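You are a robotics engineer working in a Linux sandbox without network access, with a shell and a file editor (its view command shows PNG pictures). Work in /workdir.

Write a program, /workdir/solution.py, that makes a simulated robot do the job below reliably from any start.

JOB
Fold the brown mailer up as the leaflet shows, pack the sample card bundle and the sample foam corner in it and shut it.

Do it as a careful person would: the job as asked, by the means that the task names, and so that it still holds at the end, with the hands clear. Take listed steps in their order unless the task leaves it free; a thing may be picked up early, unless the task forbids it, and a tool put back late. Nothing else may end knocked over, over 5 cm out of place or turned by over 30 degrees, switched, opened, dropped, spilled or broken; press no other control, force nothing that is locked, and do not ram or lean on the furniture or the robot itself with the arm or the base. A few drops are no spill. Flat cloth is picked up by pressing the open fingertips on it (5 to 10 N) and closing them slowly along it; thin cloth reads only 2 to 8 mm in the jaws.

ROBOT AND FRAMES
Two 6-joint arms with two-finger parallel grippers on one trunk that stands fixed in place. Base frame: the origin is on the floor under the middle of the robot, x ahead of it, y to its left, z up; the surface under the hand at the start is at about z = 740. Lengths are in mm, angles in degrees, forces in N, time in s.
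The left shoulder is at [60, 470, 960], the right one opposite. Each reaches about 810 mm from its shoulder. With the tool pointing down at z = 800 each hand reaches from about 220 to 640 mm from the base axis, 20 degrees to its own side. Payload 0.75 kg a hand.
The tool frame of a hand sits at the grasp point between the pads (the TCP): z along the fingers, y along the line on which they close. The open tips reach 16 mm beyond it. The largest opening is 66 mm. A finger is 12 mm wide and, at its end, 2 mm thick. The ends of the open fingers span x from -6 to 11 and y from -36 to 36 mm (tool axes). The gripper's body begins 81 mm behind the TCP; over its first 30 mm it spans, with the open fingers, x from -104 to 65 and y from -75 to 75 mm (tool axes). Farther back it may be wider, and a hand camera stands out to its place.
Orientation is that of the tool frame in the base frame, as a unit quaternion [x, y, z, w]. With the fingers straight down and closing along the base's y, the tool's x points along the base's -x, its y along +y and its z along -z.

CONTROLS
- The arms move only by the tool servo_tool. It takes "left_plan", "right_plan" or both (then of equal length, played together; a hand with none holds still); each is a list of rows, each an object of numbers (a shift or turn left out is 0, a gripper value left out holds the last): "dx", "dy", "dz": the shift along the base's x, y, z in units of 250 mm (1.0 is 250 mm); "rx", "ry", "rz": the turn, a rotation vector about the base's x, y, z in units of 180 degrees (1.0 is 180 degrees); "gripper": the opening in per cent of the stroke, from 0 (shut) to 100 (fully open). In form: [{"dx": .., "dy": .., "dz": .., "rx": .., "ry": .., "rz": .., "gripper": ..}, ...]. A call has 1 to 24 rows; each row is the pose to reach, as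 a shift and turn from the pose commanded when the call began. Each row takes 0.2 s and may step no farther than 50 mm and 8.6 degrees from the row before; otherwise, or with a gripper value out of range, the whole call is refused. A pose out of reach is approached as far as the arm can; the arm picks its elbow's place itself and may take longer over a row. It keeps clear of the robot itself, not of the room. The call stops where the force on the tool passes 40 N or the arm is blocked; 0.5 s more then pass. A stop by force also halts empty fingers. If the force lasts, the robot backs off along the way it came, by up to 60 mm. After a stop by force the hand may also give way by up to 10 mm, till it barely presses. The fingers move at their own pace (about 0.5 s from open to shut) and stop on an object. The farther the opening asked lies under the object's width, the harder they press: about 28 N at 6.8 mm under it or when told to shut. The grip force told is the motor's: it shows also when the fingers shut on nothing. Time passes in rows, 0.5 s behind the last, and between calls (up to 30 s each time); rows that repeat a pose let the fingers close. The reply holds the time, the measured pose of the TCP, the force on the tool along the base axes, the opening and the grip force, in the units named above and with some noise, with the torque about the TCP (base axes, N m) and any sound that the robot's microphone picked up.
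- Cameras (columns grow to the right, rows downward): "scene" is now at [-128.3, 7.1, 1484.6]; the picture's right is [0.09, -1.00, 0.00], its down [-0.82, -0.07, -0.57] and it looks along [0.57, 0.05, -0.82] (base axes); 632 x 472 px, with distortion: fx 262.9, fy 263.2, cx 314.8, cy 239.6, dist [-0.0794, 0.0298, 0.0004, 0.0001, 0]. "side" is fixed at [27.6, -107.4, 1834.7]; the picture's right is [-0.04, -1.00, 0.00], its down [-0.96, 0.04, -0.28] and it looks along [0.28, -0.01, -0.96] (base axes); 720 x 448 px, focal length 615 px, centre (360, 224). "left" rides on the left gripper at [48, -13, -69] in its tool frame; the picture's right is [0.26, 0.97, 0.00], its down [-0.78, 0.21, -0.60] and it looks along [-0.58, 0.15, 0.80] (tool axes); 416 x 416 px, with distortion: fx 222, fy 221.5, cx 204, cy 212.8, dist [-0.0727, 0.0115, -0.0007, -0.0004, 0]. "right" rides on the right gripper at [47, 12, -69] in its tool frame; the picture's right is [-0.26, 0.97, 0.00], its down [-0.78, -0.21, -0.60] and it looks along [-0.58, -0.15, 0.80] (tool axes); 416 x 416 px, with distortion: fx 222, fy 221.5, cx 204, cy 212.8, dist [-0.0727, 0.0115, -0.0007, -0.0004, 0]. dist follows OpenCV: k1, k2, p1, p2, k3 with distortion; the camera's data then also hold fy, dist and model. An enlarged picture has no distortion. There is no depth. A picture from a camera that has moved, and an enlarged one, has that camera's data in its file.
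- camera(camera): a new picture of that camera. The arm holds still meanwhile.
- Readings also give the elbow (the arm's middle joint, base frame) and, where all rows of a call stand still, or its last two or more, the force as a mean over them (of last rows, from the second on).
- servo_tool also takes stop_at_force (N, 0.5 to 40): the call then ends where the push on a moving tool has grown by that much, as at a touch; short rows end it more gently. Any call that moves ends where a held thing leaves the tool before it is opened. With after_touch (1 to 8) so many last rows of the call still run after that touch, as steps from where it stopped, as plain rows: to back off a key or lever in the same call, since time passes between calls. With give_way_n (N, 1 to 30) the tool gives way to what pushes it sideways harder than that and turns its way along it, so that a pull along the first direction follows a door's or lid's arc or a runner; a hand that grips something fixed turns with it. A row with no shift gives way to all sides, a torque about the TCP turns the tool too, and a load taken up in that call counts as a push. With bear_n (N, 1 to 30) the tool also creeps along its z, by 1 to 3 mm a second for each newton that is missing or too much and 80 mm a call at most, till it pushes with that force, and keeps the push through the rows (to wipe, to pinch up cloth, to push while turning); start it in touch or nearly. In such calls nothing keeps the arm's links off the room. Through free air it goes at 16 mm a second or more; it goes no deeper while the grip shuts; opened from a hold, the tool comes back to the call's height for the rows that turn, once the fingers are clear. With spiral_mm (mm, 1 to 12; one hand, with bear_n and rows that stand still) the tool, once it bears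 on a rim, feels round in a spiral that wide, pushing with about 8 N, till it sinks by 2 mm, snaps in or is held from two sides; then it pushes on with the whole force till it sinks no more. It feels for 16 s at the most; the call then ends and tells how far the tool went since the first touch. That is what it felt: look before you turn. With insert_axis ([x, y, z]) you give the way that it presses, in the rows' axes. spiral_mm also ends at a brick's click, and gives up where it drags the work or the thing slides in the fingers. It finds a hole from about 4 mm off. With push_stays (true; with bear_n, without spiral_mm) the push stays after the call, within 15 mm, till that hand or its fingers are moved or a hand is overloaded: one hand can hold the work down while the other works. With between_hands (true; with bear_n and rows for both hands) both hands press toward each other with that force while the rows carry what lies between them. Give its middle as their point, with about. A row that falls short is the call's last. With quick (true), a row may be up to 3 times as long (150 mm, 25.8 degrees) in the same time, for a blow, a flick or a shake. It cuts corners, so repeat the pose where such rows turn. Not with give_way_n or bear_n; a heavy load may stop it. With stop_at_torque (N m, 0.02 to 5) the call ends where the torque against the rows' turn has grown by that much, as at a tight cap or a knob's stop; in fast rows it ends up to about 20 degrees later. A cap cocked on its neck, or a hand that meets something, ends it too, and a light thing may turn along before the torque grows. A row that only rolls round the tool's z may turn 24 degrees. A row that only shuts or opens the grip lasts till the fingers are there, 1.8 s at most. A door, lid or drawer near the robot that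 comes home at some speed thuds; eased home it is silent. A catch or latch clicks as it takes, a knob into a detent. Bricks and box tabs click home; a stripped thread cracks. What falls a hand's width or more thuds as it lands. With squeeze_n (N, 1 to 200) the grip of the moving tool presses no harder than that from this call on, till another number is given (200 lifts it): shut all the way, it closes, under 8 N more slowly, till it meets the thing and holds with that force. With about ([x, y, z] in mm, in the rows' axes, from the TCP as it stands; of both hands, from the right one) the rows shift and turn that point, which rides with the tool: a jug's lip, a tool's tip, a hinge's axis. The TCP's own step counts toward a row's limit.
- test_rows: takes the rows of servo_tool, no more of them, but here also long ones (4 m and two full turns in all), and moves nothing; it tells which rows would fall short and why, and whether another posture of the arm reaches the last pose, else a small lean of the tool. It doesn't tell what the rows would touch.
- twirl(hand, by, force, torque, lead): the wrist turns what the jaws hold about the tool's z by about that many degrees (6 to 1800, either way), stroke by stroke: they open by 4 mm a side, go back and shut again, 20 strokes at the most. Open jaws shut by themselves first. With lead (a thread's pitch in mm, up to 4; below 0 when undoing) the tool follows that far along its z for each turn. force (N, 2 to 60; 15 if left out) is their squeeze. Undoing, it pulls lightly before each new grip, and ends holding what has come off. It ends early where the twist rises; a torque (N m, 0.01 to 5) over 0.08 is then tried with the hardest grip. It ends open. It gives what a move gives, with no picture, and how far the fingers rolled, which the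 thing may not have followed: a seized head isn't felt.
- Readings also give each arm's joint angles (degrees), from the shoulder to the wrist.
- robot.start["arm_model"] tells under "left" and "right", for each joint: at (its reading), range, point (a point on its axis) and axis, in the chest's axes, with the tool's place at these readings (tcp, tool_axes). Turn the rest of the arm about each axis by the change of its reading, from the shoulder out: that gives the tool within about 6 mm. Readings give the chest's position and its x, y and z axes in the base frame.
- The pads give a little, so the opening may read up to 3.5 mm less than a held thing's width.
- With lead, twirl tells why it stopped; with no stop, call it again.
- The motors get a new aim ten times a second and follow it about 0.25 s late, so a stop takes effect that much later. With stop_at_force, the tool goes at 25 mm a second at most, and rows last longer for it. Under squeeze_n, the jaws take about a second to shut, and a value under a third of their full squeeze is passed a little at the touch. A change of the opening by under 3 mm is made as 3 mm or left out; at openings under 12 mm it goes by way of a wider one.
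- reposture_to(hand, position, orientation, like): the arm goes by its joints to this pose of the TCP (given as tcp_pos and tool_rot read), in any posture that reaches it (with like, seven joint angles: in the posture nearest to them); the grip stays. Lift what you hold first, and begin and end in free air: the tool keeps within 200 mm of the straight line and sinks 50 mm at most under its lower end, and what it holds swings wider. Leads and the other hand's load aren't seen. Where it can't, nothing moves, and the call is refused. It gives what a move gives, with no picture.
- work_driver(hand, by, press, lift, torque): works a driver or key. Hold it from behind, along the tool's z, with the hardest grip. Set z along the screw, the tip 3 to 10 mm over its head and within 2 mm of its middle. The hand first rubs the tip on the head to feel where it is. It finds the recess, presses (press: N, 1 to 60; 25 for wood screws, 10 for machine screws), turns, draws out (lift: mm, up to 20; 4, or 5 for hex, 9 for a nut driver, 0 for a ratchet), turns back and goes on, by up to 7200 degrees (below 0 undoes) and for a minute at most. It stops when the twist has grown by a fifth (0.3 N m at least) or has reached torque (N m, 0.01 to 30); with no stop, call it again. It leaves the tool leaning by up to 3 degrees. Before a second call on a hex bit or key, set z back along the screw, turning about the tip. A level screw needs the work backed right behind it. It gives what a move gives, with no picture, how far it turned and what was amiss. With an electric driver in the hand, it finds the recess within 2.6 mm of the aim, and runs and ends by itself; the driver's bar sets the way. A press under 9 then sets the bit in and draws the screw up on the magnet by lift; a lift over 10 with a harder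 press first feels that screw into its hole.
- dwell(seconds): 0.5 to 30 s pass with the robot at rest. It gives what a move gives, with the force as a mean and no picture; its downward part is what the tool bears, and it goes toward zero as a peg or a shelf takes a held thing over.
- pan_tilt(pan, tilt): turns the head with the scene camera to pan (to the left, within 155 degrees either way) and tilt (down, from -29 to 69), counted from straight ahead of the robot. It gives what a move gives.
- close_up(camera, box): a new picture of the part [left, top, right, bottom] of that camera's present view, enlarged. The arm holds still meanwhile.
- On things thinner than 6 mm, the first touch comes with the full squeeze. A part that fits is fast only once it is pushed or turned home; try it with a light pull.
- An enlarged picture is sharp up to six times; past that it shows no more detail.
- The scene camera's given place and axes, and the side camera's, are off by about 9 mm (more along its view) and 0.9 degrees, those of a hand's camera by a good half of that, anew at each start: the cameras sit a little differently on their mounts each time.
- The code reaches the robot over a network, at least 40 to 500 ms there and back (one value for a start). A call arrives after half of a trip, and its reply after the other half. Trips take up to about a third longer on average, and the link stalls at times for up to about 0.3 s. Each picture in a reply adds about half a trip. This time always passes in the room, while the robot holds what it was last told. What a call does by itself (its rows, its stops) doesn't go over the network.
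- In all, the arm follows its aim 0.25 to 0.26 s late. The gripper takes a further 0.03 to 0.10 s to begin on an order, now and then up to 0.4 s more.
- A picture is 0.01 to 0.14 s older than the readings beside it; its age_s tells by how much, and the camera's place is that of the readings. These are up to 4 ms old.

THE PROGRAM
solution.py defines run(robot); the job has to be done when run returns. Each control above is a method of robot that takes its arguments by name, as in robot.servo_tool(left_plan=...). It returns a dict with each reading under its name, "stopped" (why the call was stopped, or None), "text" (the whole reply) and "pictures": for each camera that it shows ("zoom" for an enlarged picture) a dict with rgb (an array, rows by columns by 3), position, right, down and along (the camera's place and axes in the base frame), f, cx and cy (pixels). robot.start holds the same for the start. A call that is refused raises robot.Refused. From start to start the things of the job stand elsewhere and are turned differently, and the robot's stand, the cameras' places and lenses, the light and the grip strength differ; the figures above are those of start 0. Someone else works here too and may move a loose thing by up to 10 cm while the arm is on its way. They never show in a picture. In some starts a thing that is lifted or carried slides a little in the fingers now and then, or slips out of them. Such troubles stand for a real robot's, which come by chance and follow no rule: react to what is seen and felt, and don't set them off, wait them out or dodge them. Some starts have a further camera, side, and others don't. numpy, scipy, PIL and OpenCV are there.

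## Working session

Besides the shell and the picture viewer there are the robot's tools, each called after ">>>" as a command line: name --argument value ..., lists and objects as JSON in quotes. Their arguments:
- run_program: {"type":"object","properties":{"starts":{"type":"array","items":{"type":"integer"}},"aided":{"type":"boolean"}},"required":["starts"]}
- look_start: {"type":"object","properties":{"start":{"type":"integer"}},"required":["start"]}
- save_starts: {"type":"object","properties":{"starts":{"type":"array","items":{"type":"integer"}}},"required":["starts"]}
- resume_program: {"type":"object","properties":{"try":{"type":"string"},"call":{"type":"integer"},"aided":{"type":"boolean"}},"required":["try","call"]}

Start 0 reads:
time: 0.0
left_tcp_pos: [346.9, 65.1, 972.0]
left_tool_rot: [0.003, 1.0, 0.01, -0.007]
left_force: [0.0, 0.3, 0.0]
left_wrist_torque: [0.03, -0.01, -0.03]
left_gripper_width: 66.0
left_grip_force: 0.0
left_joint angles: [54.7, 29.9, 0.0, 63.6, 0.0, 87.9, 54.3]
left_elbow: [176.0, 306.0, 1190.0]
right_tcp_pos: [357.4, -215.8, 1054.3]
right_tool_rot: [-0.003, 1.0, -0.006, -0.007]
right_force: [-0.4, 0.8, -0.2]
right_wrist_torque: [0.02, -0.01, 0.01]
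right_gripper_width: 66.0
right_grip_force: 0.0
right_joint angles: [40.5, 6.8, 0.0, 82.6, 0.0, 91.7, 40.2]
right_elbow: [132.0, -408.1, 1251.1]
chest position: [0.0, 0.0, 959.8]
chest axes: [[1.0, 0.0, 0.0], [0.0, 1.0, 0.0], [0.0, 0.0, 1.0]]
head pan, tilt: [5.2, 55.4]
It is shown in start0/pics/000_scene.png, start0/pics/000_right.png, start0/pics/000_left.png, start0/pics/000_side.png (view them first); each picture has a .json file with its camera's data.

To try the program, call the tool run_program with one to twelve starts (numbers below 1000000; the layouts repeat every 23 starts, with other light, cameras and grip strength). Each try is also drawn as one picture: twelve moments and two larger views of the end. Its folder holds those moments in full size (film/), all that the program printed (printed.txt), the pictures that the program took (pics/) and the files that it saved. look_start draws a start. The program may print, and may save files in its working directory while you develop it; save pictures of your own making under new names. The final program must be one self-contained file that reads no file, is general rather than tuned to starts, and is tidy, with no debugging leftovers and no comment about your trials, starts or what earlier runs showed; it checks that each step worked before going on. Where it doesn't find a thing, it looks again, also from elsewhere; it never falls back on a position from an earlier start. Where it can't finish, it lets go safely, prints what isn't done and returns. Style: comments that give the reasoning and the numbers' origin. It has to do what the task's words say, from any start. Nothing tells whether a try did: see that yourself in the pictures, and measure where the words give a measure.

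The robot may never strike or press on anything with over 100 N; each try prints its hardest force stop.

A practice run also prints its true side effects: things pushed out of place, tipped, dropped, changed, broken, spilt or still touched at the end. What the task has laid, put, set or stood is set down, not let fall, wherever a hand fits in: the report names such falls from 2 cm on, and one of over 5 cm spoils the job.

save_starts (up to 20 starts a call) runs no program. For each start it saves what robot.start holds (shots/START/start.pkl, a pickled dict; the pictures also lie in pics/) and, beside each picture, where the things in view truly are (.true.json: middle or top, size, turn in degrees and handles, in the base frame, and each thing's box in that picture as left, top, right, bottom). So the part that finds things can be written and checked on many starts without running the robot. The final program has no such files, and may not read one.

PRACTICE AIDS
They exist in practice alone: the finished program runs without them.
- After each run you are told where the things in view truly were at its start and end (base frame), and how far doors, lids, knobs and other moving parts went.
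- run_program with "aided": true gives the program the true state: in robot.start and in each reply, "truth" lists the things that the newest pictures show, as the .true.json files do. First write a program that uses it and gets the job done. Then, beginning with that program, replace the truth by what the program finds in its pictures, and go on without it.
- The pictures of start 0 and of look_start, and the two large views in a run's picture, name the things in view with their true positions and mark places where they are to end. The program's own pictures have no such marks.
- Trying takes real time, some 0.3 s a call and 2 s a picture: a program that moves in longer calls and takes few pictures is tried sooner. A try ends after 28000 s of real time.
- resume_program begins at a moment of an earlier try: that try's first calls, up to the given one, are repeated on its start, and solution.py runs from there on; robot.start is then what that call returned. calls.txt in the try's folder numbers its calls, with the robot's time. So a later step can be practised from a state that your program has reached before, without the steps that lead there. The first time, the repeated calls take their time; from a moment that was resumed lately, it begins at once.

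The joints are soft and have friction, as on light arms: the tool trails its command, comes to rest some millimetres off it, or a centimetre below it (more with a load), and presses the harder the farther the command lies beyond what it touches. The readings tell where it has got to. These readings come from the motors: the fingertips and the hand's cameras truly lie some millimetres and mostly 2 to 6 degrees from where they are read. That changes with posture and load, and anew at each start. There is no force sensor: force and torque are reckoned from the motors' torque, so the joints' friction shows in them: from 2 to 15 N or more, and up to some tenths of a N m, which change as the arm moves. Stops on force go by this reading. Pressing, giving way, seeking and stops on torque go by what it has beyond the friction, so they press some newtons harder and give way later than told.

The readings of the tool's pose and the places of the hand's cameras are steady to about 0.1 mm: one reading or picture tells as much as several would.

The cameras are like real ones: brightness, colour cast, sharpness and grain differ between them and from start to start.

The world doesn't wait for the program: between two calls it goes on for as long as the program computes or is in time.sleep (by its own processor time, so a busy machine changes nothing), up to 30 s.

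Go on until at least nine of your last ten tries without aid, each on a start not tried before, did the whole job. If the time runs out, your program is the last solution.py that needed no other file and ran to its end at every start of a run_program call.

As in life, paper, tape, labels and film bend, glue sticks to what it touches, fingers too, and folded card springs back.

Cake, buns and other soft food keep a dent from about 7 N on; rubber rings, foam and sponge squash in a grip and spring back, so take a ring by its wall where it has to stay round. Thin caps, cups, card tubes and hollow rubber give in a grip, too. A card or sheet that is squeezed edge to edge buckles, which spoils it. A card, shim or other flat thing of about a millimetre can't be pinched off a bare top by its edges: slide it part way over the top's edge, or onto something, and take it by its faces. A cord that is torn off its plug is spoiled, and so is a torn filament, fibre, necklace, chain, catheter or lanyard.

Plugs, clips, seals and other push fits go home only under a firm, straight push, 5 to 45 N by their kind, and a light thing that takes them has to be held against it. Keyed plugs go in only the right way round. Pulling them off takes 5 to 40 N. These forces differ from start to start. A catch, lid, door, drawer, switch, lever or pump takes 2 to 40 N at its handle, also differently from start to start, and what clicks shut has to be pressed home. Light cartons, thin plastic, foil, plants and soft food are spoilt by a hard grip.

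```bash
cd /workdir; ls -laR . | head -60; cat start0/pics/*.json; nproc; free -g; python3 --version; pip list 2>/dev/null
```

```text
.:
total 16
drwxr-xr-x  4 agent agent 4096 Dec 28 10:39 .
drwxr-xr-x 22 root  root  4096 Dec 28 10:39 ..
drwxr-xr-x  2 agent agent 4096 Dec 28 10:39 pics
drwxr-xr-x  3 agent agent 4096 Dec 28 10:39 start0

./pics:
total 8
drwxr-xr-x 2 agent agent 4096 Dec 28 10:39 .
drwxr-xr-x 4 agent agent 4096 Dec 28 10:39 ..

./start0:
total 12
drwxr-xr-x 3 agent agent 4096 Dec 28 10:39 .
drwxr-xr-x 4 agent agent 4096 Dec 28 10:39 ..
drwxr-xr-x 2 agent agent 4096 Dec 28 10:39 pics

./start0/pics:
total 1300
drwxr-xr-x 2 agent agent   4096 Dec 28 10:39 .
drwxr-xr-x 3 agent agent   4096 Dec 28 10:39 ..
-rw-r--r-- 1 agent agent    274 Jan  1  1970 000_left.json
-rw-r--r-- 1 agent agent 208737 Jan  1  1970 000_left.png
-rw-r--r-- 1 agent agent    277 Jan  1  1970 000_right.json
-rw-r--r-- 1 agent agent 274482 Jan  1  1970 000_right.png
-rw-r--r-- 1 agent agent    272 Jan  1  1970 000_scene.json
-rw-r--r-- 1 agent agent 408709 Jan  1  1970 000_scene.png
-rw-r--r-- 1 agent agent    197 Jan  1  1970 000_side.json
-rw-r--r-- 1 agent agent 406454 Jan  1  1970 000_side.png
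{"position": [300.4, 51.1, 1042.4], "right": [-0.2494, 0.9681, 0.022], "down": [0.7846, 0.1887, 0.5906], "along": [0.5676, 0.1646, -0.8067], "f": 222.0, "cx": 204.0, "cy": 212.8, "fy": 221.5, "dist": [-0.0727, 0.0115, -0.0007, -0.0004, 0], "model": "radial", "age_s": 0.031}{"position": [312.2, -202.9, 1122.4], "right": [0.2525, 0.9674, -0.0145], "down": [0.784, -0.1958, 0.5891], "along": [0.5671, -0.1601, -0.808], "f": 222.0, "cx": 204.0, "cy": 212.8, "fy": 221.5, "dist": [-0.0727, 0.0115, -0.0007, -0.0004, 0], "model": "radial", "age_s": 0.049}{"position": [-128.3, 7.1, 1484.6], "right": [0.0901, -0.9959, 0.0], "down": [-0.8196, -0.0742, -0.5681], "along": [0.5658, 0.0512, -0.823], "f": 262.9, "cx": 314.8, "cy": 239.6, "fy": 263.2, "dist": [-0.0794, 0.0298, 0.0004, 0.0001, 0], "model": "radial", "age_s": 0.035}{"position": [27.6, -107.4, 1834.7], "right": [-0.0395, -0.9992, 0.0], "down": [-0.9583, 0.0379, -0.2831], "along": [0.2829, -0.0112, -0.9591], "f": 615.4, "cx": 360.0, "cy": 224.0, "age_s": 0.121}2
               total        used        free      shared  buff/cache   available
Mem:               3           0           3           0           0           3
Swap:              0           0           0
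Python 3.13.15
```

View /workdir/start0/pics/000_scene.png

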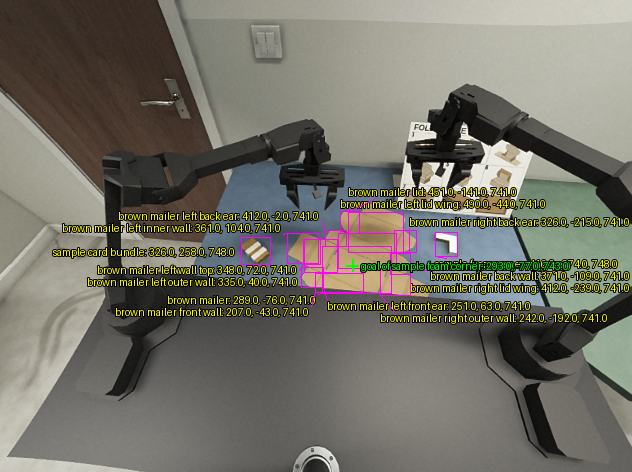

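View /workdir/start0/pics/000_side.png

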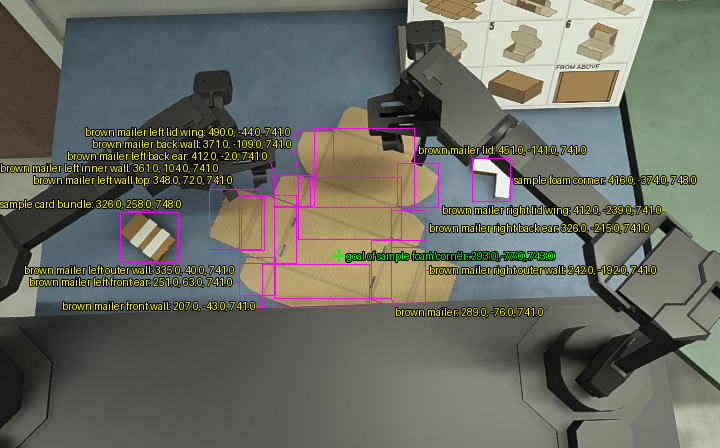

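View /workdir/start0/pics/000_left.png

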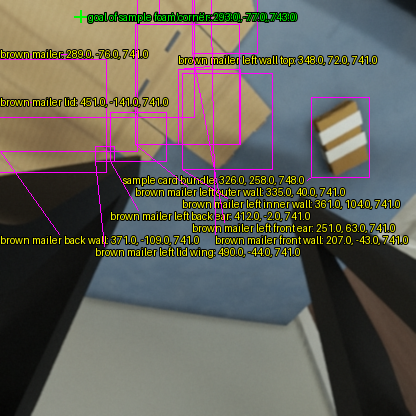

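View /workdir/start0/pics/000_right.png

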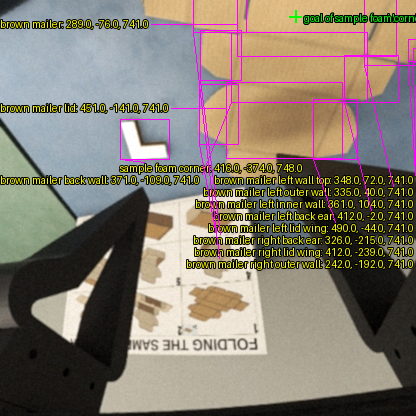

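>>> save_starts --starts '[0,1,2,3,4,5,6,7,8,9,10,11]'

```text
shots/0: start.pkl, pics/000_scene.true.json, pics/000_right.true.json, pics/000_left.true.json, pics/000_side.true.json
shots/1: start.pkl, pics/000_scene.true.json, pics/000_right.true.json, pics/000_left.true.json, pics/000_side.true.json
shots/2: start.pkl, pics/000_scene.true.json, pics/000_right.true.json, pics/000_left.true.json, pics/000_side.true.json
shots/3: start.pkl, pics/000_scene.true.json, pics/000_right.true.json, pics/000_left.true.json, pics/000_side.true.json
shots/4: start.pkl, pics/000_scene.true.json, pics/000_right.true.json, pics/000_left.true.json, pics/000_side.true.json
shots/5: start.pkl, pics/000_scene.true.json, pics/000_right.true.json, pics/000_left.true.json, pics/000_side.true.json
shots/6: start.pkl, pics/000_scene.true.json, pics/000_right.true.json, pics/000_left.true.json, pics/000_side.true.json
shots/7: start.pkl, pics/000_scene.true.json, pics/000_right.true.json, pics/000_left.true.json, pics/000_side.true.json
shots/8: start.pkl, pics/000_scene.true.json, pics/000_right.true.json, pics/000_left.true.json, pics/000_side.true.json
shots/9: start.pkl, pics/000_scene.true.json, pics/000_right.true.json, pics/000_left.true.json, pics/000_side.true.json
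shots/10: start.pkl, pics/000_scene.true.json, pics/000_right.true.json, pics/000_left.true.json, pics/000_side.true.json
shots/11: start.pkl, pics/000_scene.true.json, pics/000_right.true.json, pics/000_left.true.json, pics/000_side.true.json
```

```bash
cd /workdir; python3 -c "
import numpy, scipy, PIL, cv2; print(numpy.__version__, scipy.__version__, PIL.__version__, cv2.__version__)"; python3 -c "import matplotlib; print(matplotlib.__version__)"; python3 -c "import mujoco"; ls shots shots/0 shots/0/pics
```

```text
2.3.5 1.16.1 12.3.0 4.12.0
shots:
0
1
10
11
2
3
4
5
6
7
8
9

shots/0:
pics
start.pkl

shots/0/pics:
000_left.json
000_left.png
000_left.true.json
000_right.json
000_right.png
000_right.true.json
000_scene.json
000_scene.png
000_scene.true.json
000_side.json
000_side.png
000_side.true.jsonTraceback (most recent call last):
  File "<string>", line 1, in <module>
    import matplotlib; print(matplotlib.__version__)
    ^^^^^^^^^^^^^^^^^
ModuleNotFoundError: No module named 'matplotlib'
```

```bash
cd /workdir; python3 -c "
import json
for c in ['scene','side']:
    d=json.load(open(f'shots/0/pics/000_{c}.true.json'))
    print(type(d))
    for t in (d if isinstance(d,list) else d.items()): print(t)
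import pickle
s=pickle.load(open('shots/0/start.pkl','rb'))
for k,v in s.items():
    if k!='pictures': print(k, repr(v))
for k,v in s['pictures'].items(): print(k,{a:b for a,b in v.items() if a!='rgb'})
"; python3 -c "import mujoco; print(mujoco.__version__)"; ls $(python3 -c "import numpy,os;print(os.path.dirname(os.path.dirname(numpy.__file__)))")
```

```text
<class 'dict'>
('time_s', 0.0)
('things', [{'name': 'brown mailer', 'centre': [289.0, -76.0, 741.0], 'size': [186.0, 113.0, 3.0], 'yaw': -112.0, 'tilt': 0, 'foot_top_z': [740.0, 743.0], 'box': [322, 246, 391, 293]}, {'name': 'sample card bundle', 'centre': [326.0, 258.0, 748.0], 'size': [50.0, 90.0, 17.0], 'yaw': 141.0, 'tilt': 0, 'foot_top_z': [740.0, 757.0], 'box': [241, 237, 270, 264]}, {'name': 'brown mailer inside', 'top': [293.0, -77.0, 743.0], 'size': [142.0, 86.0], 'yaw': -112.0}, {'name': 'sample foam corner', 'centre': [416.0, -374.0, 748.0], 'size': [70.0, 70.0, 17.0], 'yaw': 79.0, 'tilt': 0, 'foot_top_z': [740.0, 757.0], 'box': [435, 232, 457, 256]}, {'name': 'brown mailer left wall top', 'centre': [348.0, 72.0, 741.0], 'moves': 'turns', 'axis': [0.93, -0.37, 0.0], 'pivot': [347.0, 69.0, 741.0], 'now': 0.0, 'shut_open': [90.0, 0.0], 'box': [303, 239, 320, 264]}, {'name': 'brown mailer left outer wall', 'centre': [335.0, 40.0, 741.0], 'moves': 'turns', 'axis': [0.93, -0.37, 0.0], 'pivot': [324.0, 11.0, 741.0], 'now': -0.0, 'shut_open': [90.0, 0.0], 'box': [304, 239, 337, 272]}, {'name': 'brown mailer left inner wall', 'centre': [361.0, 104.0, 741.0], 'handles': [[370.0, 126.0, 741.0]], 'moves': 'turns', 'axis': [0.93, -0.37, 0.0], 'pivot': [350.0, 75.0, 741.0], 'now': 0.0, 'shut_open': [90.0, 0.0], 'box': [287, 233, 318, 263]}, {'name': 'brown mailer left back ear', 'centre': [412.0, -2.0, 741.0], 'handles':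 [[416.0, 18.0, 741.0]], 'moves': 'turns', 'axis': [0.93, -0.37, 0.0], 'pivot': [405.0, -26.0, 741.0], 'now': 0.0, 'shut_open': [90.0, 0.0], 'box': [325, 230, 346, 246]}, {'name': 'brown mailer left front ear', 'centre': [251.0, 63.0, 741.0], 'handles': [[262.0, 80.0, 741.0]], 'moves': 'turns', 'axis': [0.93, -0.37, 0.0], 'pivot': [240.0, 41.0, 741.0], 'now': -0.0, 'shut_open': [90.0, 0.0], 'box': [301, 267, 323, 287]}, {'name': 'brown mailer back wall', 'centre': [371.0, -109.0, 741.0], 'moves': 'turns', 'axis': [-0.37, -0.93, 0.0], 'pivot': [341.0, -97.0, 741.0], 'now': -0.0, 'shut_open': [90.0, 0.0], 'box': [338, 233, 396, 268]}, {'name': 'brown mailer front wall', 'centre': [207.0, -43.0, 741.0], 'moves': 'turns', 'axis': [0.37, 0.93, 0.0], 'pivot': [236.0, -55.0, 741.0], 'now': 0.0, 'shut_open': [90.0, 0.0], 'box': [315, 273, 363, 292]}, {'name': 'brown mailer left lid wing', 'centre': [490.0, -44.0, 741.0], 'handles': [[509.0, -27.0, 741.0]], 'moves': 'turns', 'axis': [0.93, -0.37, 0.0], 'pivot': [480.0, -64.0, 741.0], 'now': 0.0, 'shut_open': [90.0, 0.0], 'box': [340, 211, 359, 233]}, {'name': 'brown mailer right back ear', 'centre': [326.0, -215.0, 741.0], 'handles': [[315.0, -232.0, 741.0]], 'moves': 'turns', 'axis': [-0.93, 0.37, 0.0], 'pivot': [338.0, -192.0, 741.0], 'now': 0.0, 'shut_open': [90.0, 0.0], 'box': [390, 253, 410, 274]}, {'name': 'brown mailer right lid wing', 'centre': [412.0, -239.0, 741.0], 'handles': [[414.0, -264.0, 741.0]], 'moves': 'turns', 'axis': [-0.93, 0.37, 0.0], 'pivot': [419.0, -217.0, 741.0], 'now': 0.0, 'shut_open': [90.0, 0.0], 'box': [394, 230, 416, 252]}, {'name': 'brown mailer lid', 'centre': [451.0, -141.0, 741.0], 'moves': 'turns', 'axis': [-0.37, -0.93, 0.0], 'pivot': [400.0, -121.0, 741.0], 'now': -0.0, 'shut_open': [90.0,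 0.0], 'box': [348, 212, 403, 252]}, {'name': 'brown mailer right outer wall', 'centre': [242.0, -192.0, 741.0], 'moves': 'turns', 'axis': [-0.93, 0.37, 0.0], 'pivot': [254.0, -163.0, 741.0], 'now': -0.0, 'shut_open': [90.0, 0.0], 'box': [380, 268, 410, 295]}])
<class 'dict'>
('time_s', 0.0)
('things', [{'name': 'brown mailer', 'centre': [289.0, -76.0, 741.0], 'size': [186.0, 113.0, 3.0], 'yaw': -112.0, 'tilt': 0, 'foot_top_z': [740.0, 743.0], 'box': [274, 207, 391, 298]}, {'name': 'sample card bundle', 'centre': [326.0, 258.0, 748.0], 'size': [50.0, 90.0, 17.0], 'yaw': 141.0, 'tilt': 0, 'foot_top_z': [740.0, 757.0], 'box': [120, 212, 178, 262]}, {'name': 'brown mailer inside', 'top': [293.0, -77.0, 743.0], 'size': [142.0, 86.0], 'yaw': -112.0}, {'name': 'sample foam corner', 'centre': [416.0, -374.0, 748.0], 'size': [70.0, 70.0, 17.0], 'yaw': 79.0, 'tilt': 0, 'foot_top_z': [740.0, 757.0], 'box': [472, 158, 510, 201]}, {'name': 'brown mailer left wall top', 'centre': [348.0, 72.0, 741.0], 'moves': 'turns', 'axis': [0.93, -0.37, 0.0], 'pivot': [347.0, 69.0, 741.0], 'now': 0.0, 'shut_open': [90.0, 0.0], 'box': [239, 196, 264, 250]}, {'name': 'brown mailer left outer wall', 'centre': [335.0, 40.0, 741.0], 'moves': 'turns', 'axis': [0.93, -0.37, 0.0], 'pivot': [324.0, 11.0, 741.0], 'now': -0.0, 'shut_open': [90.0, 0.0], 'box': [241, 195, 296, 263]}, {'name': 'brown mailer left inner wall', 'centre': [361.0, 104.0, 741.0], 'handles': [[370.0, 126.0, 741.0]], 'moves': 'turns', 'axis': [0.93, -0.37, 0.0], 'pivot': [350.0, 75.0, 741.0], 'now': 0.0, 'shut_open': [90.0, 0.0], 'box': [209, 189, 261, 249]}, {'name': 'brown mailer left back ear', 'centre': [412.0, -2.0, 741.0], 'handles': [[416.0, 18.0, 741.0]], 'moves': 'turns', 'axis': [0.93, -0.37, 0.0], 'pivot': [405.0, -26.0, 741.0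], 'now': 0.0, 'shut_open': [90.0, 0.0], 'box': [274, 175, 310, 206]}, {'name': 'brown mailer left front ear', 'centre': [251.0, 63.0, 741.0], 'handles': [[262.0, 80.0, 741.0]], 'moves': 'turns', 'axis': [0.93, -0.37, 0.0], 'pivot': [240.0, 41.0, 741.0], 'now': -0.0, 'shut_open': [90.0, 0.0], 'box': [239, 257, 275, 295]}, {'name': 'brown mailer back wall', 'centre': [371.0, -109.0, 741.0], 'moves': 'turns', 'axis': [-0.37, -0.93, 0.0], 'pivot': [341.0, -97.0, 741.0], 'now': -0.0, 'shut_open': [90.0, 0.0], 'box': [298, 177, 401, 239]}, {'name': 'brown mailer front wall', 'centre': [207.0, -43.0, 741.0], 'moves': 'turns', 'axis': [0.37, 0.93, 0.0], 'pivot': [236.0, -55.0, 741.0], 'now': 0.0, 'shut_open': [90.0, 0.0], 'box': [262, 264, 369, 307]}, {'name': 'brown mailer left lid wing', 'centre': [490.0, -44.0, 741.0], 'handles': [[509.0, -27.0, 741.0]], 'moves': 'turns', 'axis': [0.93, -0.37, 0.0], 'pivot': [480.0, -64.0, 741.0], 'now': 0.0, 'shut_open': [90.0, 0.0], 'box': [297, 131, 333, 177]}, {'name': 'brown mailer right back ear', 'centre': [326.0, -215.0, 741.0], 'handles': [[315.0, -232.0, 741.0]], 'moves': 'turns', 'axis': [-0.93, 0.37, 0.0], 'pivot': [338.0, -192.0, 741.0], 'now': 0.0, 'shut_open': [90.0, 0.0], 'box': [391, 210, 425, 247]}, {'name': 'brown mailer right lid wing', 'centre': [412.0, -239.0, 741.0], 'handles': [[414.0, -264.0, 741.0]], 'moves': 'turns', 'axis': [-0.93, 0.37, 0.0], 'pivot': [419.0, -217.0, 741.0], 'now': 0.0, 'shut_open': [90.0, 0.0], 'box': [397, 163, 438, 207]}, {'name': 'brown mailer lid', 'centre': [451.0, -141.0, 741.0], 'moves': 'turns', 'axis': [-0.37, -0.93, 0.0], 'pivot': [400.0, -121.0, 741.0], 'now': -0.0, 'shut_open': [90.0, 0.0], 'box': [314, 128, 414, 207]}, {'name': 'brown mailer right outer wall', 'centre': [242.0, -192.0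, 741.0], 'moves': 'turns', 'axis': [-0.93, 0.37, 0.0], 'pivot': [254.0, -163.0, 741.0], 'now': -0.0, 'shut_open': [90.0, 0.0], 'box': [371, 240, 425, 303]}])
stopped None
text 'time: 0.0\nleft_tcp_pos: [346.9, 65.1, 972.0]\nleft_tool_rot: [0.003, 1.0, 0.01, -0.007]\nleft_force: [0.0, 0.3, 0.0]\nleft_wrist_torque: [0.03, -0.01, -0.03]\nleft_gripper_width: 66.0\nleft_grip_force: 0.0\nleft_joint angles: [54.7, 29.9, 0.0, 63.6, 0.0, 87.9, 54.3]\nleft_elbow: [176.0, 306.0, 1190.0]\nright_tcp_pos: [357.4, -215.8, 1054.3]\nright_tool_rot: [-0.003, 1.0, -0.006, -0.007]\nright_force: [-0.4, 0.8, -0.2]\nright_wrist_torque: [0.02, -0.01, 0.01]\nright_gripper_width: 66.0\nright_grip_force: 0.0\nright_joint angles: [40.5, 6.8, 0.0, 82.6, 0.0, 91.7, 40.2]\nright_elbow: [132.0, -408.1, 1251.1]\nchest position: [0.0, 0.0, 959.8]\nchest axes: [[1.0, 0.0, 0.0], [0.0, 1.0, 0.0], [0.0, 0.0, 1.0]]\nhead pan, tilt: [5.2, 55.4]'
time 0.0
left_tcp_pos [346.9, 65.1, 972.0]
left_tool_rot [0.003, 1.0, 0.01, -0.007]
left_force [0.0, 0.3, 0.0]
left_wrist_torque [0.03, -0.01, -0.03]
left_gripper_width 66.0
left_grip_force 0.0
left_joint angles [54.7, 29.9, 0.0, 63.6, 0.0, 87.9, 54.3]
left_elbow [176.0, 306.0, 1190.0]
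right_tcp_pos [357.4, -215.8, 1054.3]
right_tool_rot [-0.003, 1.0, -0.006, -0.007]
right_force [-0.4, 0.8, -0.2]
right_wrist_torque [0.02, -0.01, 0.01]
right_gripper_width 66.0
right_grip_force 0.0
right_joint angles [40.5, 6.8, 0.0, 82.6, 0.0, 91.7, 40.2]
right_elbow [132.0, -408.1, 1251.1]
chest position [0.0, 0.0, 959.8]
chest axes [[1.0, 0.0, 0.0], [0.0, 1.0, 0.0], [0.0, 0.0, 1.0]]
head pan, tilt [5.2, 55.4]
arm_model {'left': {'at': [54.66, 29.95, 0.0, 63.59, 0.02, 87.85, 54.33], 'range': [[-175.0, 175.0], [-104.0, 70.0], [0.0, 0.0], [2.0, 178.0], [-175.0, 175.0], [-105.0, 126.0], [-175.0, 175.0]], 'point': [[60.0, 470.0, -48.0], [60.0, 470.0, 0.0], [60.0, 470.0, 0.0], [176.5, 305.7, 230.2], [291.9, 142.9, 217.9], [349.7, 61.5, 211.7], [348.2, 63.5, 107.0]], 'axis': [[0.0, 0.0, -1.0], [0.8158, 0.5784, 0.0], [0.0, 0.0, 0.0], [0.8158, 0.5784, 0.0], [-0.5773, 0.8142, 0.0616], [0.8157, 0.5784, -0.0003], [0.0143, -0.0196, 0.9997]], 'slides': [False, False, False, False, False, False, False], 'tcp': [346.9, 65.4, 12.0], 'tool_axes': [[-0.9999, 0.0049, 0.0136], [0.0051, 0.9998, 0.0195], [-0.0135, 0.0196, -0.9997]]}, 'right': {'at': [40.53, 6.85, 0.0, 82.58, 0.05, 91.65, 40.2], 'range': [[-175.0, 175.0], [-104.0, 70.0], [0.0, 0.0], [2.0, 178.0], [-175.0, 175.0], [-105.0, 126.0], [-175.0, 175.0]], 'point': [[60.0, -470.0, -48.1], [60.0, -470.0, 0.0], [60.0, -470.0, 0.0], [132.1, -408.3, 290.8], [284.2, -278.4, 292.7], [360.2, -213.4, 293.7], [358.6, -214.6, 189.0]], 'axis': [[0.0, 0.0, 1.0], [-0.6498, 0.7601, 0.0], [0.0, 0.0, 0.0], [-0.6498, 0.7601, 0.0], [0.7601, 0.6498, 0.0099], [-0.6498, 0.7601, 0.0009], [-0.0149, -0.0117, -0.9998]], 'slides': [False, False, False, False, False, False, False], 'tcp': [357.3, -215.7, 94.0], 'tool_axes': [[-0.9999, -0.0048, 0.0142], [-0.005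, 0.9999, -0.0116], [-0.0141, -0.0116, -0.9998]]}}
scene {'position': array([-128.3,    7.1, 1484.6]), 'right': array([ 0.0901, -0.9959,  0.    ]), 'down': array([-0.8196, -0.0742, -0.5681]), 'along': array([ 0.5658,  0.0512, -0.823 ]), 'f': 262.9, 'cx': 314.8, 'cy': 239.6, 'fy': 263.2, 'dist': array([-0.0794,  0.0298,  0.0004,  0.0001,  0.    ]), 'model': 'radial', 'age_s': 0.035}
right {'position': array([ 312.2, -202.9, 1122.4]), 'right': array([ 0.2525,  0.9674, -0.0145]), 'down': array([ 0.784 , -0.1958,  0.5891]), 'along': array([ 0.5671, -0.1601, -0.808 ]), 'f': 222.0, 'cx': 204.0, 'cy': 212.8, 'fy': 221.5, 'dist': array([-0.0727,  0.0115, -0.0007, -0.0004,  0.    ]), 'model': 'radial', 'age_s': 0.049}
left {'position': array([ 300.4,   51.1, 1042.4]), 'right': array([-0.2494,  0.9681,  0.022 ]), 'down': array([0.7846, 0.1887, 0.5906]), 'along': array([ 0.5676,  0.1646, -0.8067]), 'f': 222.0, 'cx': 204.0, 'cy': 212.8, 'fy': 221.5, 'dist': array([-0.0727,  0.0115, -0.0007, -0.0004,  0.    ]), 'model': 'radial', 'age_s': 0.031}
side {'position': array([  27.6, -107.4, 1834.7]), 'right': array([-0.0395, -0.9992,  0.    ]), 'down': array([-0.9583,  0.0379, -0.2831]), 'along': array([ 0.2829, -0.0112, -0.9591]), 'f': 615.4, 'cx': 360.0, 'cy': 224.0, 'age_s': 0.121}
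3.10.0
OpenGL
PIL
__pycache__
absl
absl_py-2.2.2.dist-info
etils
etils-1.12.0.dist-info
fsspec
fsspec-2024.12.0.dist-info
glfw
glfw-2.10.0.dist-info
importlib_resources
importlib_resources-6.4.4.dist-info
mujoco
mujoco-3.10.0.dist-info
mujoco.libs
numpy
numpy-2.3.5.dist-info
numpy.libs
pillow-12.3.0.dist-info
pillow.libs
pyopengl-3.1.10.dist-info
scipy
scipy-1.16.1.dist-info
scipy.libs
typing_extensions-4.15.0.dist-info
typing_extensions.py
zipp
zipp-3.21.0.dist-info
```

```bash
cd /workdir; mkdir -p v; cat > mont.py <<'E'
import sys, pickle, numpy as np, cv2
from PIL import Image
def mont(ims, cols, path, labels=None):
    h=max(i.shape[0] for i in ims); w=max(i.shape[1] for i in ims)
    rows=(len(ims)+cols-1)//cols
    o=np.zeros((rows*h,cols*w,3),np.uint8)
    for k,i in enumerate(ims):
        r,c=divmod(k,cols); o[r*h:r*h+i.shape[0],c*w:c*w+i.shape[1]]=i[...,:3]
        if labels: cv2.putText(o,str(labels[k]),(c*w+4,r*h+16),cv2.FONT_HERSHEY_SIMPLEX,0.55,(255,0,0),2)
    Image.fromarray(o).save(path)
E
python3 -c "
from mont import *
ims=[];lab=[]
for s in range(12):
    d=pickle.load(open(f'shots/{s}/start.pkl','rb'))
    print(s,list(d['pictures']),d['left_tcp_pos'],d['right_tcp_pos'],d['head pan, tilt'],d['chest position'],d['arm_model']['left']['point'][1])
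    ims.append(d['pictures']['scene']['rgb'][60:400,80:580]);lab.append(s)
mont(ims,3,'v/a.png',lab)
import json
for s in range(12):
    d=json.load(open(f'shots/{s}/pics/000_scene.true.json'))
    print(s,[(t['name'][-10:],t.get('centre',t.get('top')),t['size'],t['yaw']) for t in d['things'] if 'size' in t])
"

```

```text
0 ['scene', 'right', 'left', 'side'] [346.9, 65.1, 972.0] [357.4, -215.8, 1054.3] [5.2, 55.4] [0.0, 0.0, 959.8] [60.0, 470.0, 0.0]
1 ['scene', 'right', 'left', 'side'] [471.5, 342.4, 998.2] [334.4, -111.1, 1001.5] [15.6, 61.2] [0.1, 0.1, 960.0] [60.0, 470.0, 0.0]
2 ['scene', 'right', 'left', 'side'] [318.9, 152.9, 1016.7] [377.0, -177.2, 1005.6] [5.5, 66.9] [0.1, 0.1, 959.9] [60.0, 470.0, 0.0]
3 ['scene', 'right', 'left', 'side'] [328.2, 710.6, 954.3] [309.3, -170.8, 1063.6] [1.0, 47.3] [-0.0, -0.0, 959.9] [60.0, 470.0, 0.0]
4 ['scene', 'right', 'left', 'side'] [392.0, 263.4, 1025.4] [282.6, -52.6, 943.0] [3.5, 54.3] [-0.1, -0.1, 960.2] [60.0, 470.0, 0.0]
5 ['scene', 'right', 'left', 'side'] [333.7, 116.8, 1026.1] [397.3, -202.5, 974.7] [-6.3, 52.4] [0.0, 0.0, 960.0] [60.0, 470.0, 0.0]
6 ['scene', 'right', 'left', 'side'] [364.0, 206.6, 1009.1] [340.9, -89.2, 1015.5] [-6.3, 62.4] [-0.0, -0.1, 960.0] [60.0, 470.0, 0.0]
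7 ['scene', 'right', 'left', 'side'] [317.8, 156.2, 1052.0] [324.7, -138.5, 1024.6] [5.3, 61.8] [0.0, 0.0, 960.1] [60.0, 470.0, 0.0]
8 ['scene', 'right', 'left', 'side'] [273.6, 95.1, 1064.5] [364.0, -204.2, 1000.7] [-0.8, 68.8] [0.0, 0.0, 959.8] [60.0, 470.0, 0.0]
9 ['scene', 'right', 'left', 'side'] [364.1, 668.6, 1057.2] [395.0, -469.8, 1034.5] [-7.2, 58.7] [0.1, -0.0, 959.9] [60.0, 470.0, 0.0]
10 ['scene', 'right', 'left', 'side'] [346.9, 64.0, 1022.4] [309.1, -172.1, 1059.9] [-19.5, 56.4] [0.0, 0.0, 960.1] [60.0, 470.0, 0.0]
11 ['scene', 'right', 'left', 'side'] [329.3, 127.6, 1007.2] [333.2, -115.9, 1024.9] [-0.1, 68.1] [0.1, 0.0, 960.1] [60.0, 470.0, 0.0]
0 [('own mailer', [289.0, -76.0, 741.0], [186.0, 113.0, 3.0], -112.0), ('ard bundle', [326.0, 258.0, 748.0], [50.0, 90.0, 17.0], 141.0), ('ler inside', [293.0, -77.0, 743.0], [142.0, 86.0], -112.0), ('oam corner', [416.0, -374.0, 748.0], [70.0, 70.0, 17.0], 79.0)]
1 [('own mailer', [302.0, 64.0, 741.0], [186.0, 113.0, 3.0], -97.0), ('ard bundle', [355.0, 382.0, 748.0], [50.0, 90.0, 17.0], 32.0), ('ler inside', [306.0, 63.0, 743.0], [142.0, 86.0], -97.0), ('oam corner', [315.0, -273.0, 748.0], [70.0, 70.0, 17.0], 108.0)]
2 [('own mailer', [254.0, -22.0, 741.0], [186.0, 113.0, 3.0], -71.0), ('ard bundle', [280.0, 314.0, 748.0], [50.0, 90.0, 17.0], 172.0), ('ler inside', [257.0, -21.0, 743.0], [142.0, 86.0], -71.0), ('oam corner', [371.0, -319.0, 748.0], [70.0, 70.0, 17.0], 179.0), ('er leaflet', [581.0, -322.0, 873.0], [420.0, 193.0, 265.0], -94.0)]
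3 [('own mailer', [372.0, 7.0, 741.0], [186.0, 113.0, 3.0], -53.0), ('ard bundle', [593.0, 298.0, 748.0], [50.0, 90.0, 17.0], -44.0), ('ler inside', [375.0, 9.0, 743.0], [142.0, 86.0], -53.0), ('oam corner', [356.0, -371.0, 748.0], [70.0, 70.0, 17.0], -116.0)]
4 [('own mailer', [354.0, 116.0, 741.0], [186.0, 113.0, 3.0], -79.0), ('ard bundle', [606.0, 333.0, 748.0], [50.0, 90.0, 17.0], -4.0), ('ler inside', [358.0, 117.0, 743.0], [142.0, 86.0], -79.0), ('oam corner', [311.0, -274.0, 748.0], [70.0, 70.0, 17.0], -94.0)]
5 [('own mailer', [347.0, -48.0, 741.0], [186.0, 113.0, 3.0], -77.0), ('ard bundle', [448.0, 329.0, 748.0], [50.0, 90.0, 17.0], -13.0), ('ler inside', [351.0, -47.0, 743.0], [142.0, 86.0], -77.0), ('oam corner', [416.0, -348.0, 748.0], [70.0, 70.0, 17.0], -65.0)]
6 [('own mailer', [331.0, 21.0, 741.0], [186.0, 113.0, 3.0], -57.0), ('ard bundle', [296.0, 357.0, 748.0], [50.0, 90.0, 17.0], -144.0), ('ler inside', [334.0, 24.0, 743.0], [142.0, 86.0], -57.0), ('oam corner', [429.0, -278.0, 748.0], [70.0, 70.0, 17.0], -140.0)]
7 [('own mailer', [323.0, 23.0, 741.0], [186.0, 113.0, 3.0], -92.0), ('ard bundle', [466.0, 232.0, 748.0], [50.0, 90.0, 17.0], 36.0), ('ler inside', [327.0, 23.0, 743.0], [142.0, 86.0], -92.0), ('oam corner', [463.0, -242.0, 748.0], [70.0, 70.0, 17.0], -61.0)]
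8 [('own mailer', [319.0, -35.0, 741.0], [186.0, 113.0, 3.0], -72.0), ('ard bundle', [301.0, 400.0, 748.0], [50.0, 90.0, 17.0], -92.0), ('ler inside', [323.0, -34.0, 743.0], [142.0, 86.0], -72.0), ('oam corner', [372.0, -326.0, 748.0], [70.0, 70.0, 17.0], -100.0)]
9 [('own mailer', [311.0, -40.0, 741.0], [186.0, 113.0, 3.0], -162.0), ('ard bundle', [613.0, 189.0, 748.0], [50.0, 90.0, 17.0], 93.0), ('ler inside', [312.0, -43.0, 743.0], [142.0, 86.0], -162.0), ('oam corner', [239.0, -383.0, 748.0], [70.0, 70.0, 17.0], 166.0), ('er leaflet', [296.0, -602.0, 873.0], [420.0, 193.0, 265.0], -135.0)]
10 [('own mailer', [312.0, -55.0, 741.0], [186.0, 113.0, 3.0], -58.0), ('ard bundle', [401.0, 231.0, 748.0], [50.0, 90.0, 17.0], -147.0), ('ler inside', [316.0, -53.0, 743.0], [142.0, 86.0], -58.0), ('oam corner', [317.0, -408.0, 748.0], [70.0, 70.0, 17.0], -80.0)]
11 [('own mailer', [231.0, -14.0, 741.0], [186.0, 113.0, 3.0], -101.0), ('ard bundle', [314.0, 298.0, 748.0], [50.0, 90.0, 17.0], 176.0), ('ler inside', [235.0, -14.0, 743.0], [142.0, 86.0], -101.0), ('oam corner', [380.0, -276.0, 748.0], [70.0, 70.0, 17.0], 168.0)]
```

View /workdir/v/a.png

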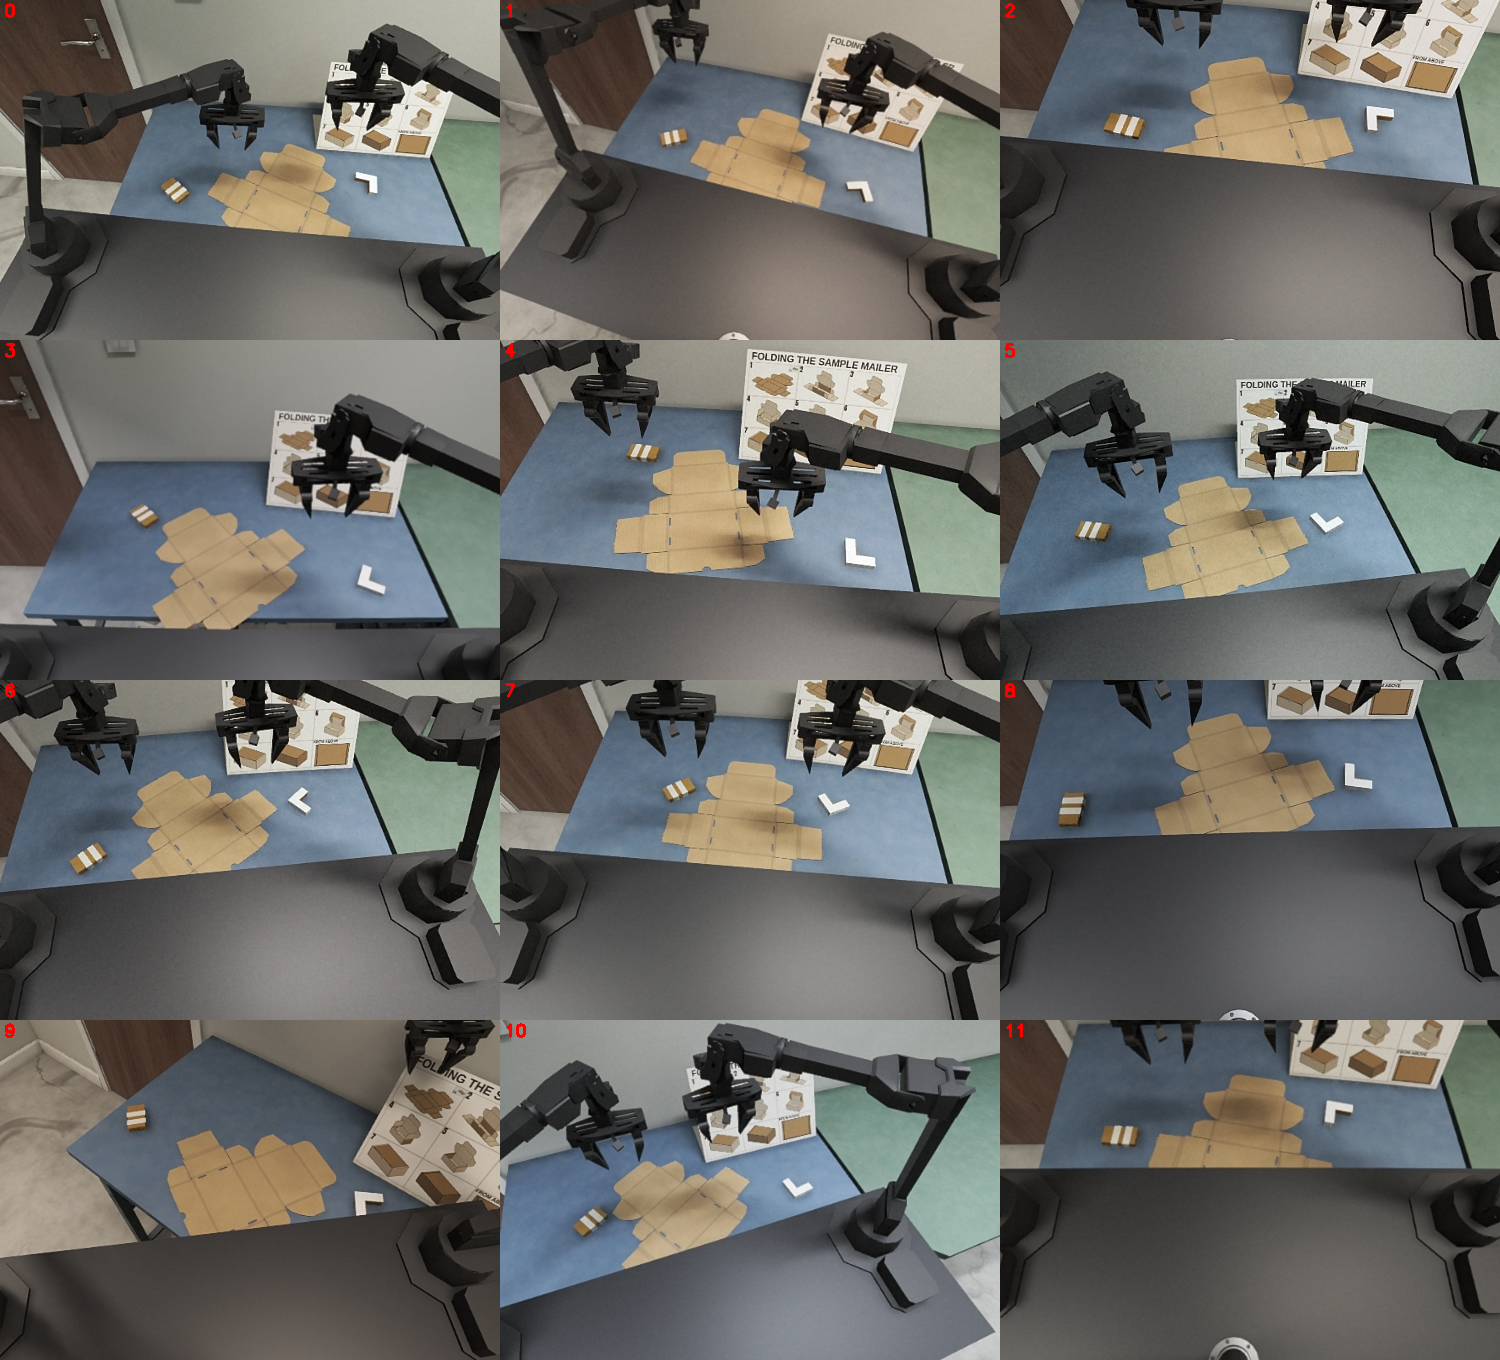

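>>> save_starts --starts '[12,13,14,15,16,17,18,19,20,21,22]'

```text
shots/12: start.pkl, pics/000_scene.true.json, pics/000_right.true.json, pics/000_left.true.json, pics/000_side.true.json
shots/13: start.pkl, pics/000_scene.true.json, pics/000_right.true.json, pics/000_left.true.json, pics/000_side.true.json
shots/14: start.pkl, pics/000_scene.true.json, pics/000_right.true.json, pics/000_left.true.json, pics/000_side.true.json
shots/15: start.pkl, pics/000_scene.true.json, pics/000_right.true.json, pics/000_left.true.json, pics/000_side.true.json
shots/16: start.pkl, pics/000_scene.true.json, pics/000_right.true.json, pics/000_left.true.json, pics/000_side.true.json
shots/17: start.pkl, pics/000_scene.true.json, pics/000_right.true.json, pics/000_left.true.json, pics/000_side.true.json
shots/18: start.pkl, pics/000_scene.true.json, pics/000_right.true.json, pics/000_left.true.json, pics/000_side.true.json
shots/19: start.pkl, pics/000_scene.true.json, pics/000_right.true.json, pics/000_left.true.json, pics/000_side.true.json
shots/20: start.pkl, pics/000_scene.true.json, pics/000_right.true.json, pics/000_left.true.json, pics/000_side.true.json
shots/21: start.pkl, pics/000_scene.true.json, pics/000_right.true.json, pics/000_left.true.json, pics/000_side.true.json
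shots/22: start.pkl, pics/000_scene.true.json, pics/000_right.true.json, pics/000_left.true.json, pics/000_side.true.json
```

```bash
cd /workdir; cat > solution.py <<'E'
import numpy as np, pickle
from PIL import Image
def run(robot):
    s=robot.start
    for t in s.get('truth',[]): print(t)
    r=robot.servo_tool(left_plan=[{'dx':-0.02*i,'dy':0.16*i,'dz':0.02*i} for i in range(1,9)], right_plan=[{'dx':-0.04*i,'dy':-0.2*i,'dz':0.05*i} for i in range(1,9)])
    print(r['text'])
    print(list(r['pictures']))
    r=robot.camera(camera='scene')
    print(r['text'])
    for t in r.get('truth',[]): print(t)
    for box in ([310,60,500,200],[310,70,410,145],[390,70,490,145],[310,130,410,205],[390,130,490,205],[180,160,400,320]):
        r=robot.close_up(camera='scene',box=box)
        print(r['text'], r['pictures']['zoom']['rgb'].shape)
    r=robot.camera(camera='side')
    r=robot.close_up(camera='side',box=[100,80,400,380])
E
```

```text
(no output)
```

>>> run_program --starts '[4]' --aided true

```text
start 4: the program crashed; ended at 0 s after 1 calls; force stops 0; side effects: none; picture: runs/003_start4/film.png
truly, at the start (base frame, mm): brown mailer middle [354.0, 116.0, 741.0], turned -79.0 degrees; sample card bundle middle [606.0, 333.0, 748.0], turned -4.0 degrees; brown mailer inside top [358.0, 117.0, 743.0], turned -79.0 degrees; sample foam corner middle [311.0, -274.0, 748.0], turned -94.0 degrees; brown mailer right front ear middle [290.0, -13.0, 741.0], turned to -0.0 degrees (shut 90.0, open 0.0); brown mailer right wall top middle [384.0, -41.0, 741.0], turned to 0.0 degrees (shut 90.0, open 0.0); brown mailer right outer wall middle [377.0, -7.0, 741.0], turned to -0.0 degrees (shut 90.0, open 0.0); brown mailer right inner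 wall middle [390.0, -75.0, 741.0], turned to 0.0 degrees (shut 90.0, open 0.0); brown mailer front wall middle [268.0, 100.0, 741.0], turned to 0.0 degrees (shut 90.0, open 0.0); brown mailer right back ear middle [460.0, 19.0, 741.0], turned to 0.0 degrees (shut 90.0, open 0.0); brown mailer left back ear middle [418.0, 245.0, 741.0], turned to 0.0 degrees (shut 90.0, open 0.0); brown mailer left outer wall middle [331.0, 239.0, 741.0], turned to -0.0 degrees (shut 90.0, open 0.0); brown mailer left wall top middle [324.0, 273.0, 741.0], turned to 0.0 degrees (shut 90.0, open 0.0); brown mailer left inner wall middle [318.0, 307.0, 741.0], turned to 0.0 degrees (shut 90.0, open 0.0); brown mailer left lid wing middle [506.0, 252.0, 741.0], turned to 0.0 degrees (shut 90.0, open 0.0); brown mailer back wall middle [441.0, 132.0, 741.0], turned to -0.0 degrees (shut 90.0, open 0.0)
truly, at the end (base frame, mm): brown mailer middle [354.0, 116.0, 741.0], turned -79.0 degrees; sample card bundle middle [606.0, 333.0, 748.0], turned -4.0 degrees; brown mailer inside top [358.0, 117.0, 743.0], turned -79.0 degrees; sample foam corner middle [311.0, -274.0, 748.0], turned -94.0 degrees; brown mailer right front ear middle [290.0, -13.0, 741.0], turned to -0.0 degrees (shut 90.0, open 0.0); brown mailer right wall top middle [384.0, -41.0, 741.0], turned to 0.0 degrees (shut 90.0, open 0.0); brown mailer right outer wall middle [377.0, -7.0, 741.0], turned to -0.0 degrees (shut 90.0, open 0.0); brown mailer right inner wall middle [390.0, -75.0, 741.0], turned to 0.0 degrees (shut 90.0, open 0.0); brown mailer front wall middle [268.0, 100.0, 741.0], turned to 0.0 degrees (shut 90.0, open 0.0); brown mailer right back ear middle [460.0, 19.0, 741.0], turned to 0.0 degrees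 (shut 90.0, open 0.0); brown mailer left back ear middle [418.0, 245.0, 741.0], turned to 0.0 degrees (shut 90.0, open 0.0); brown mailer left outer wall middle [331.0, 239.0, 741.0], turned to -0.0 degrees (shut 90.0, open 0.0); brown mailer left wall top middle [324.0, 273.0, 741.0], turned to 0.0 degrees (shut 90.0, open 0.0); brown mailer left inner wall middle [318.0, 307.0, 741.0], turned to 0.0 degrees (shut 90.0, open 0.0); brown mailer left lid wing middle [506.0, 252.0, 741.0], turned to 0.0 degrees (shut 90.0, open 0.0); brown mailer back wall middle [441.0, 132.0, 741.0], turned to -0.0 degrees (shut 90.0, open 0.0)
truly, parts that move: brown mailer right front ear turns from 90 (shut) to 0 (open) degrees: -0 at the start, -0 to -0 on the way, -0 at the end; brown mailer right wall top turns from 90 (shut) to 0 (open) degrees: 0 at the start, 0 to 0 on the way, 0 at the end; brown mailer right outer wall turns from 90 (shut) to 0 (open) degrees: -0 at the start, -0 to -0 on the way, -0 at the end; brown mailer right inner wall turns from 90 (shut) to 0 (open) degrees: 0 at the start, 0 to 0 on the way, 0 at the end; brown mailer front wall turns from 90 (shut) to 0 (open) degrees: 0 at the start, 0 to 0 on the way, 0 at the end; brown mailer right back ear turns from 90 (shut) to 0 (open) degrees: 0 at the start, 0 to 0 on the way, 0 at the end; brown mailer left back ear turns from 90 (shut) to 0 (open) degrees: 0 at the start, 0 to 0 on the way, 0 at the end; brown mailer left outer wall turns from 90 (shut) to 0 (open) degrees: -0 at the start, -0 to -0 on the way, -0 at the end
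ndles': [[394.0, -98.0, 741.0]], 'moves': 'turns', 'axis': [-0.98, -0.18, 0.0], 'pivot': [384.0, -44.0, 741.0], 'now': 0.0, 'shut_open': [90.0, 0.0]}
{'name': 'brown mailer front wall', 'centre': [268.0, 100.0, 741.0], 'moves': 'turns', 'axis': [-0.18, 0.98, 0.0], 'pivot': [298.0, 105.0, 741.0], 'now': 0.0, 'shut_open': [90.0, 0.0]}
{'name': 'brown mailer right back ear', 'centre': [460.0, 19.0, 741.0], 'handles': [[460.0, -1.0, 741.0]], 'moves': 'turns', 'axis': [-0.98, -0.18, 0.0], 'pivot': [458.0, 44.0, 741.0], 'now': 0.0, 'shut_open': [90.0, 0.0]}
{'name': 'brown mailer left back ear', 'centre': [418.0, 245.0, 741.0], 'handles': [[410.0, 263.0, 741.0]], 'moves': 'turns', 'axis': [0.98, 0.18, 0.0], 'pivot': [425.0, 221.0, 741.0], 'now': 0.0, 'shut_open': [90.0, 0.0]}
{'name': 'brown mailer left outer wall', 'centre': [331.0, 239.0, 741.0], 'moves': 'turns', 'axis': [0.98, 0.18, 0.0], 'pivot': [337.0, 208.0, 741.0], 'now': -0.0, 'shut_open': [90.0, 0.0]}
{'name': 'brown mailer left wall top', 'centre': [324.0, 273.0, 741.0], 'moves': 'turns', 'axis': [0.98, 0.18, 0.0], 'pivot': [325.0, 269.0, 741.0], 'now': 0.0, 'shut_open': [90.0, 0.0]}
{'name': 'brown mailer left inner wall', 'centre': [318.0, 307.0, 741.0], 'handles': [[314.0, 329.0, 741.0]], 'moves': 'turns', 'axis': [0.98, 0.18, 0.0], 'pivot': [324.0, 276.0, 741.0], 'now': 0.0, 'shut_open': [90.0, 0.0]}
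{'name': 'brown mailer left lid wing', 'centre': [506.0, 252.0, 741.0], 'handles': [[513.0, 276.0, 741.0]], 'moves': 'turns', 'axis': [0.98, 0.18, 0.0], 'pivot': [509.0, 228.0, 741.0], 'now': 0.0, 'shut_open': [90.0, 0.0]}
{'name': 'brown mailer back wall', 'centre': [441.0, 132.0, 741.0], 'moves': 'turns', 'axis': [0.18, -0.98, 0.0], 'pivot': [410.0, 126.0, 741.0], 'now': -0.0, 'shut_open': [90.0, 0.0]}
Traceback (most recent call last):
  File "solution.py", line 6, in run
    r=robot.servo_tool(left_plan=[{'dx':-0.02*i,'dy':0.16*i,'dz':0.02*i} for i in range(1,9)], right_plan=[{'dx':-0.04*i,'dy':-0.2*i,'dz':0.05*i} for i in range(1,9)])
Refused: row 1 steps farther than a row can; nothing moved
```

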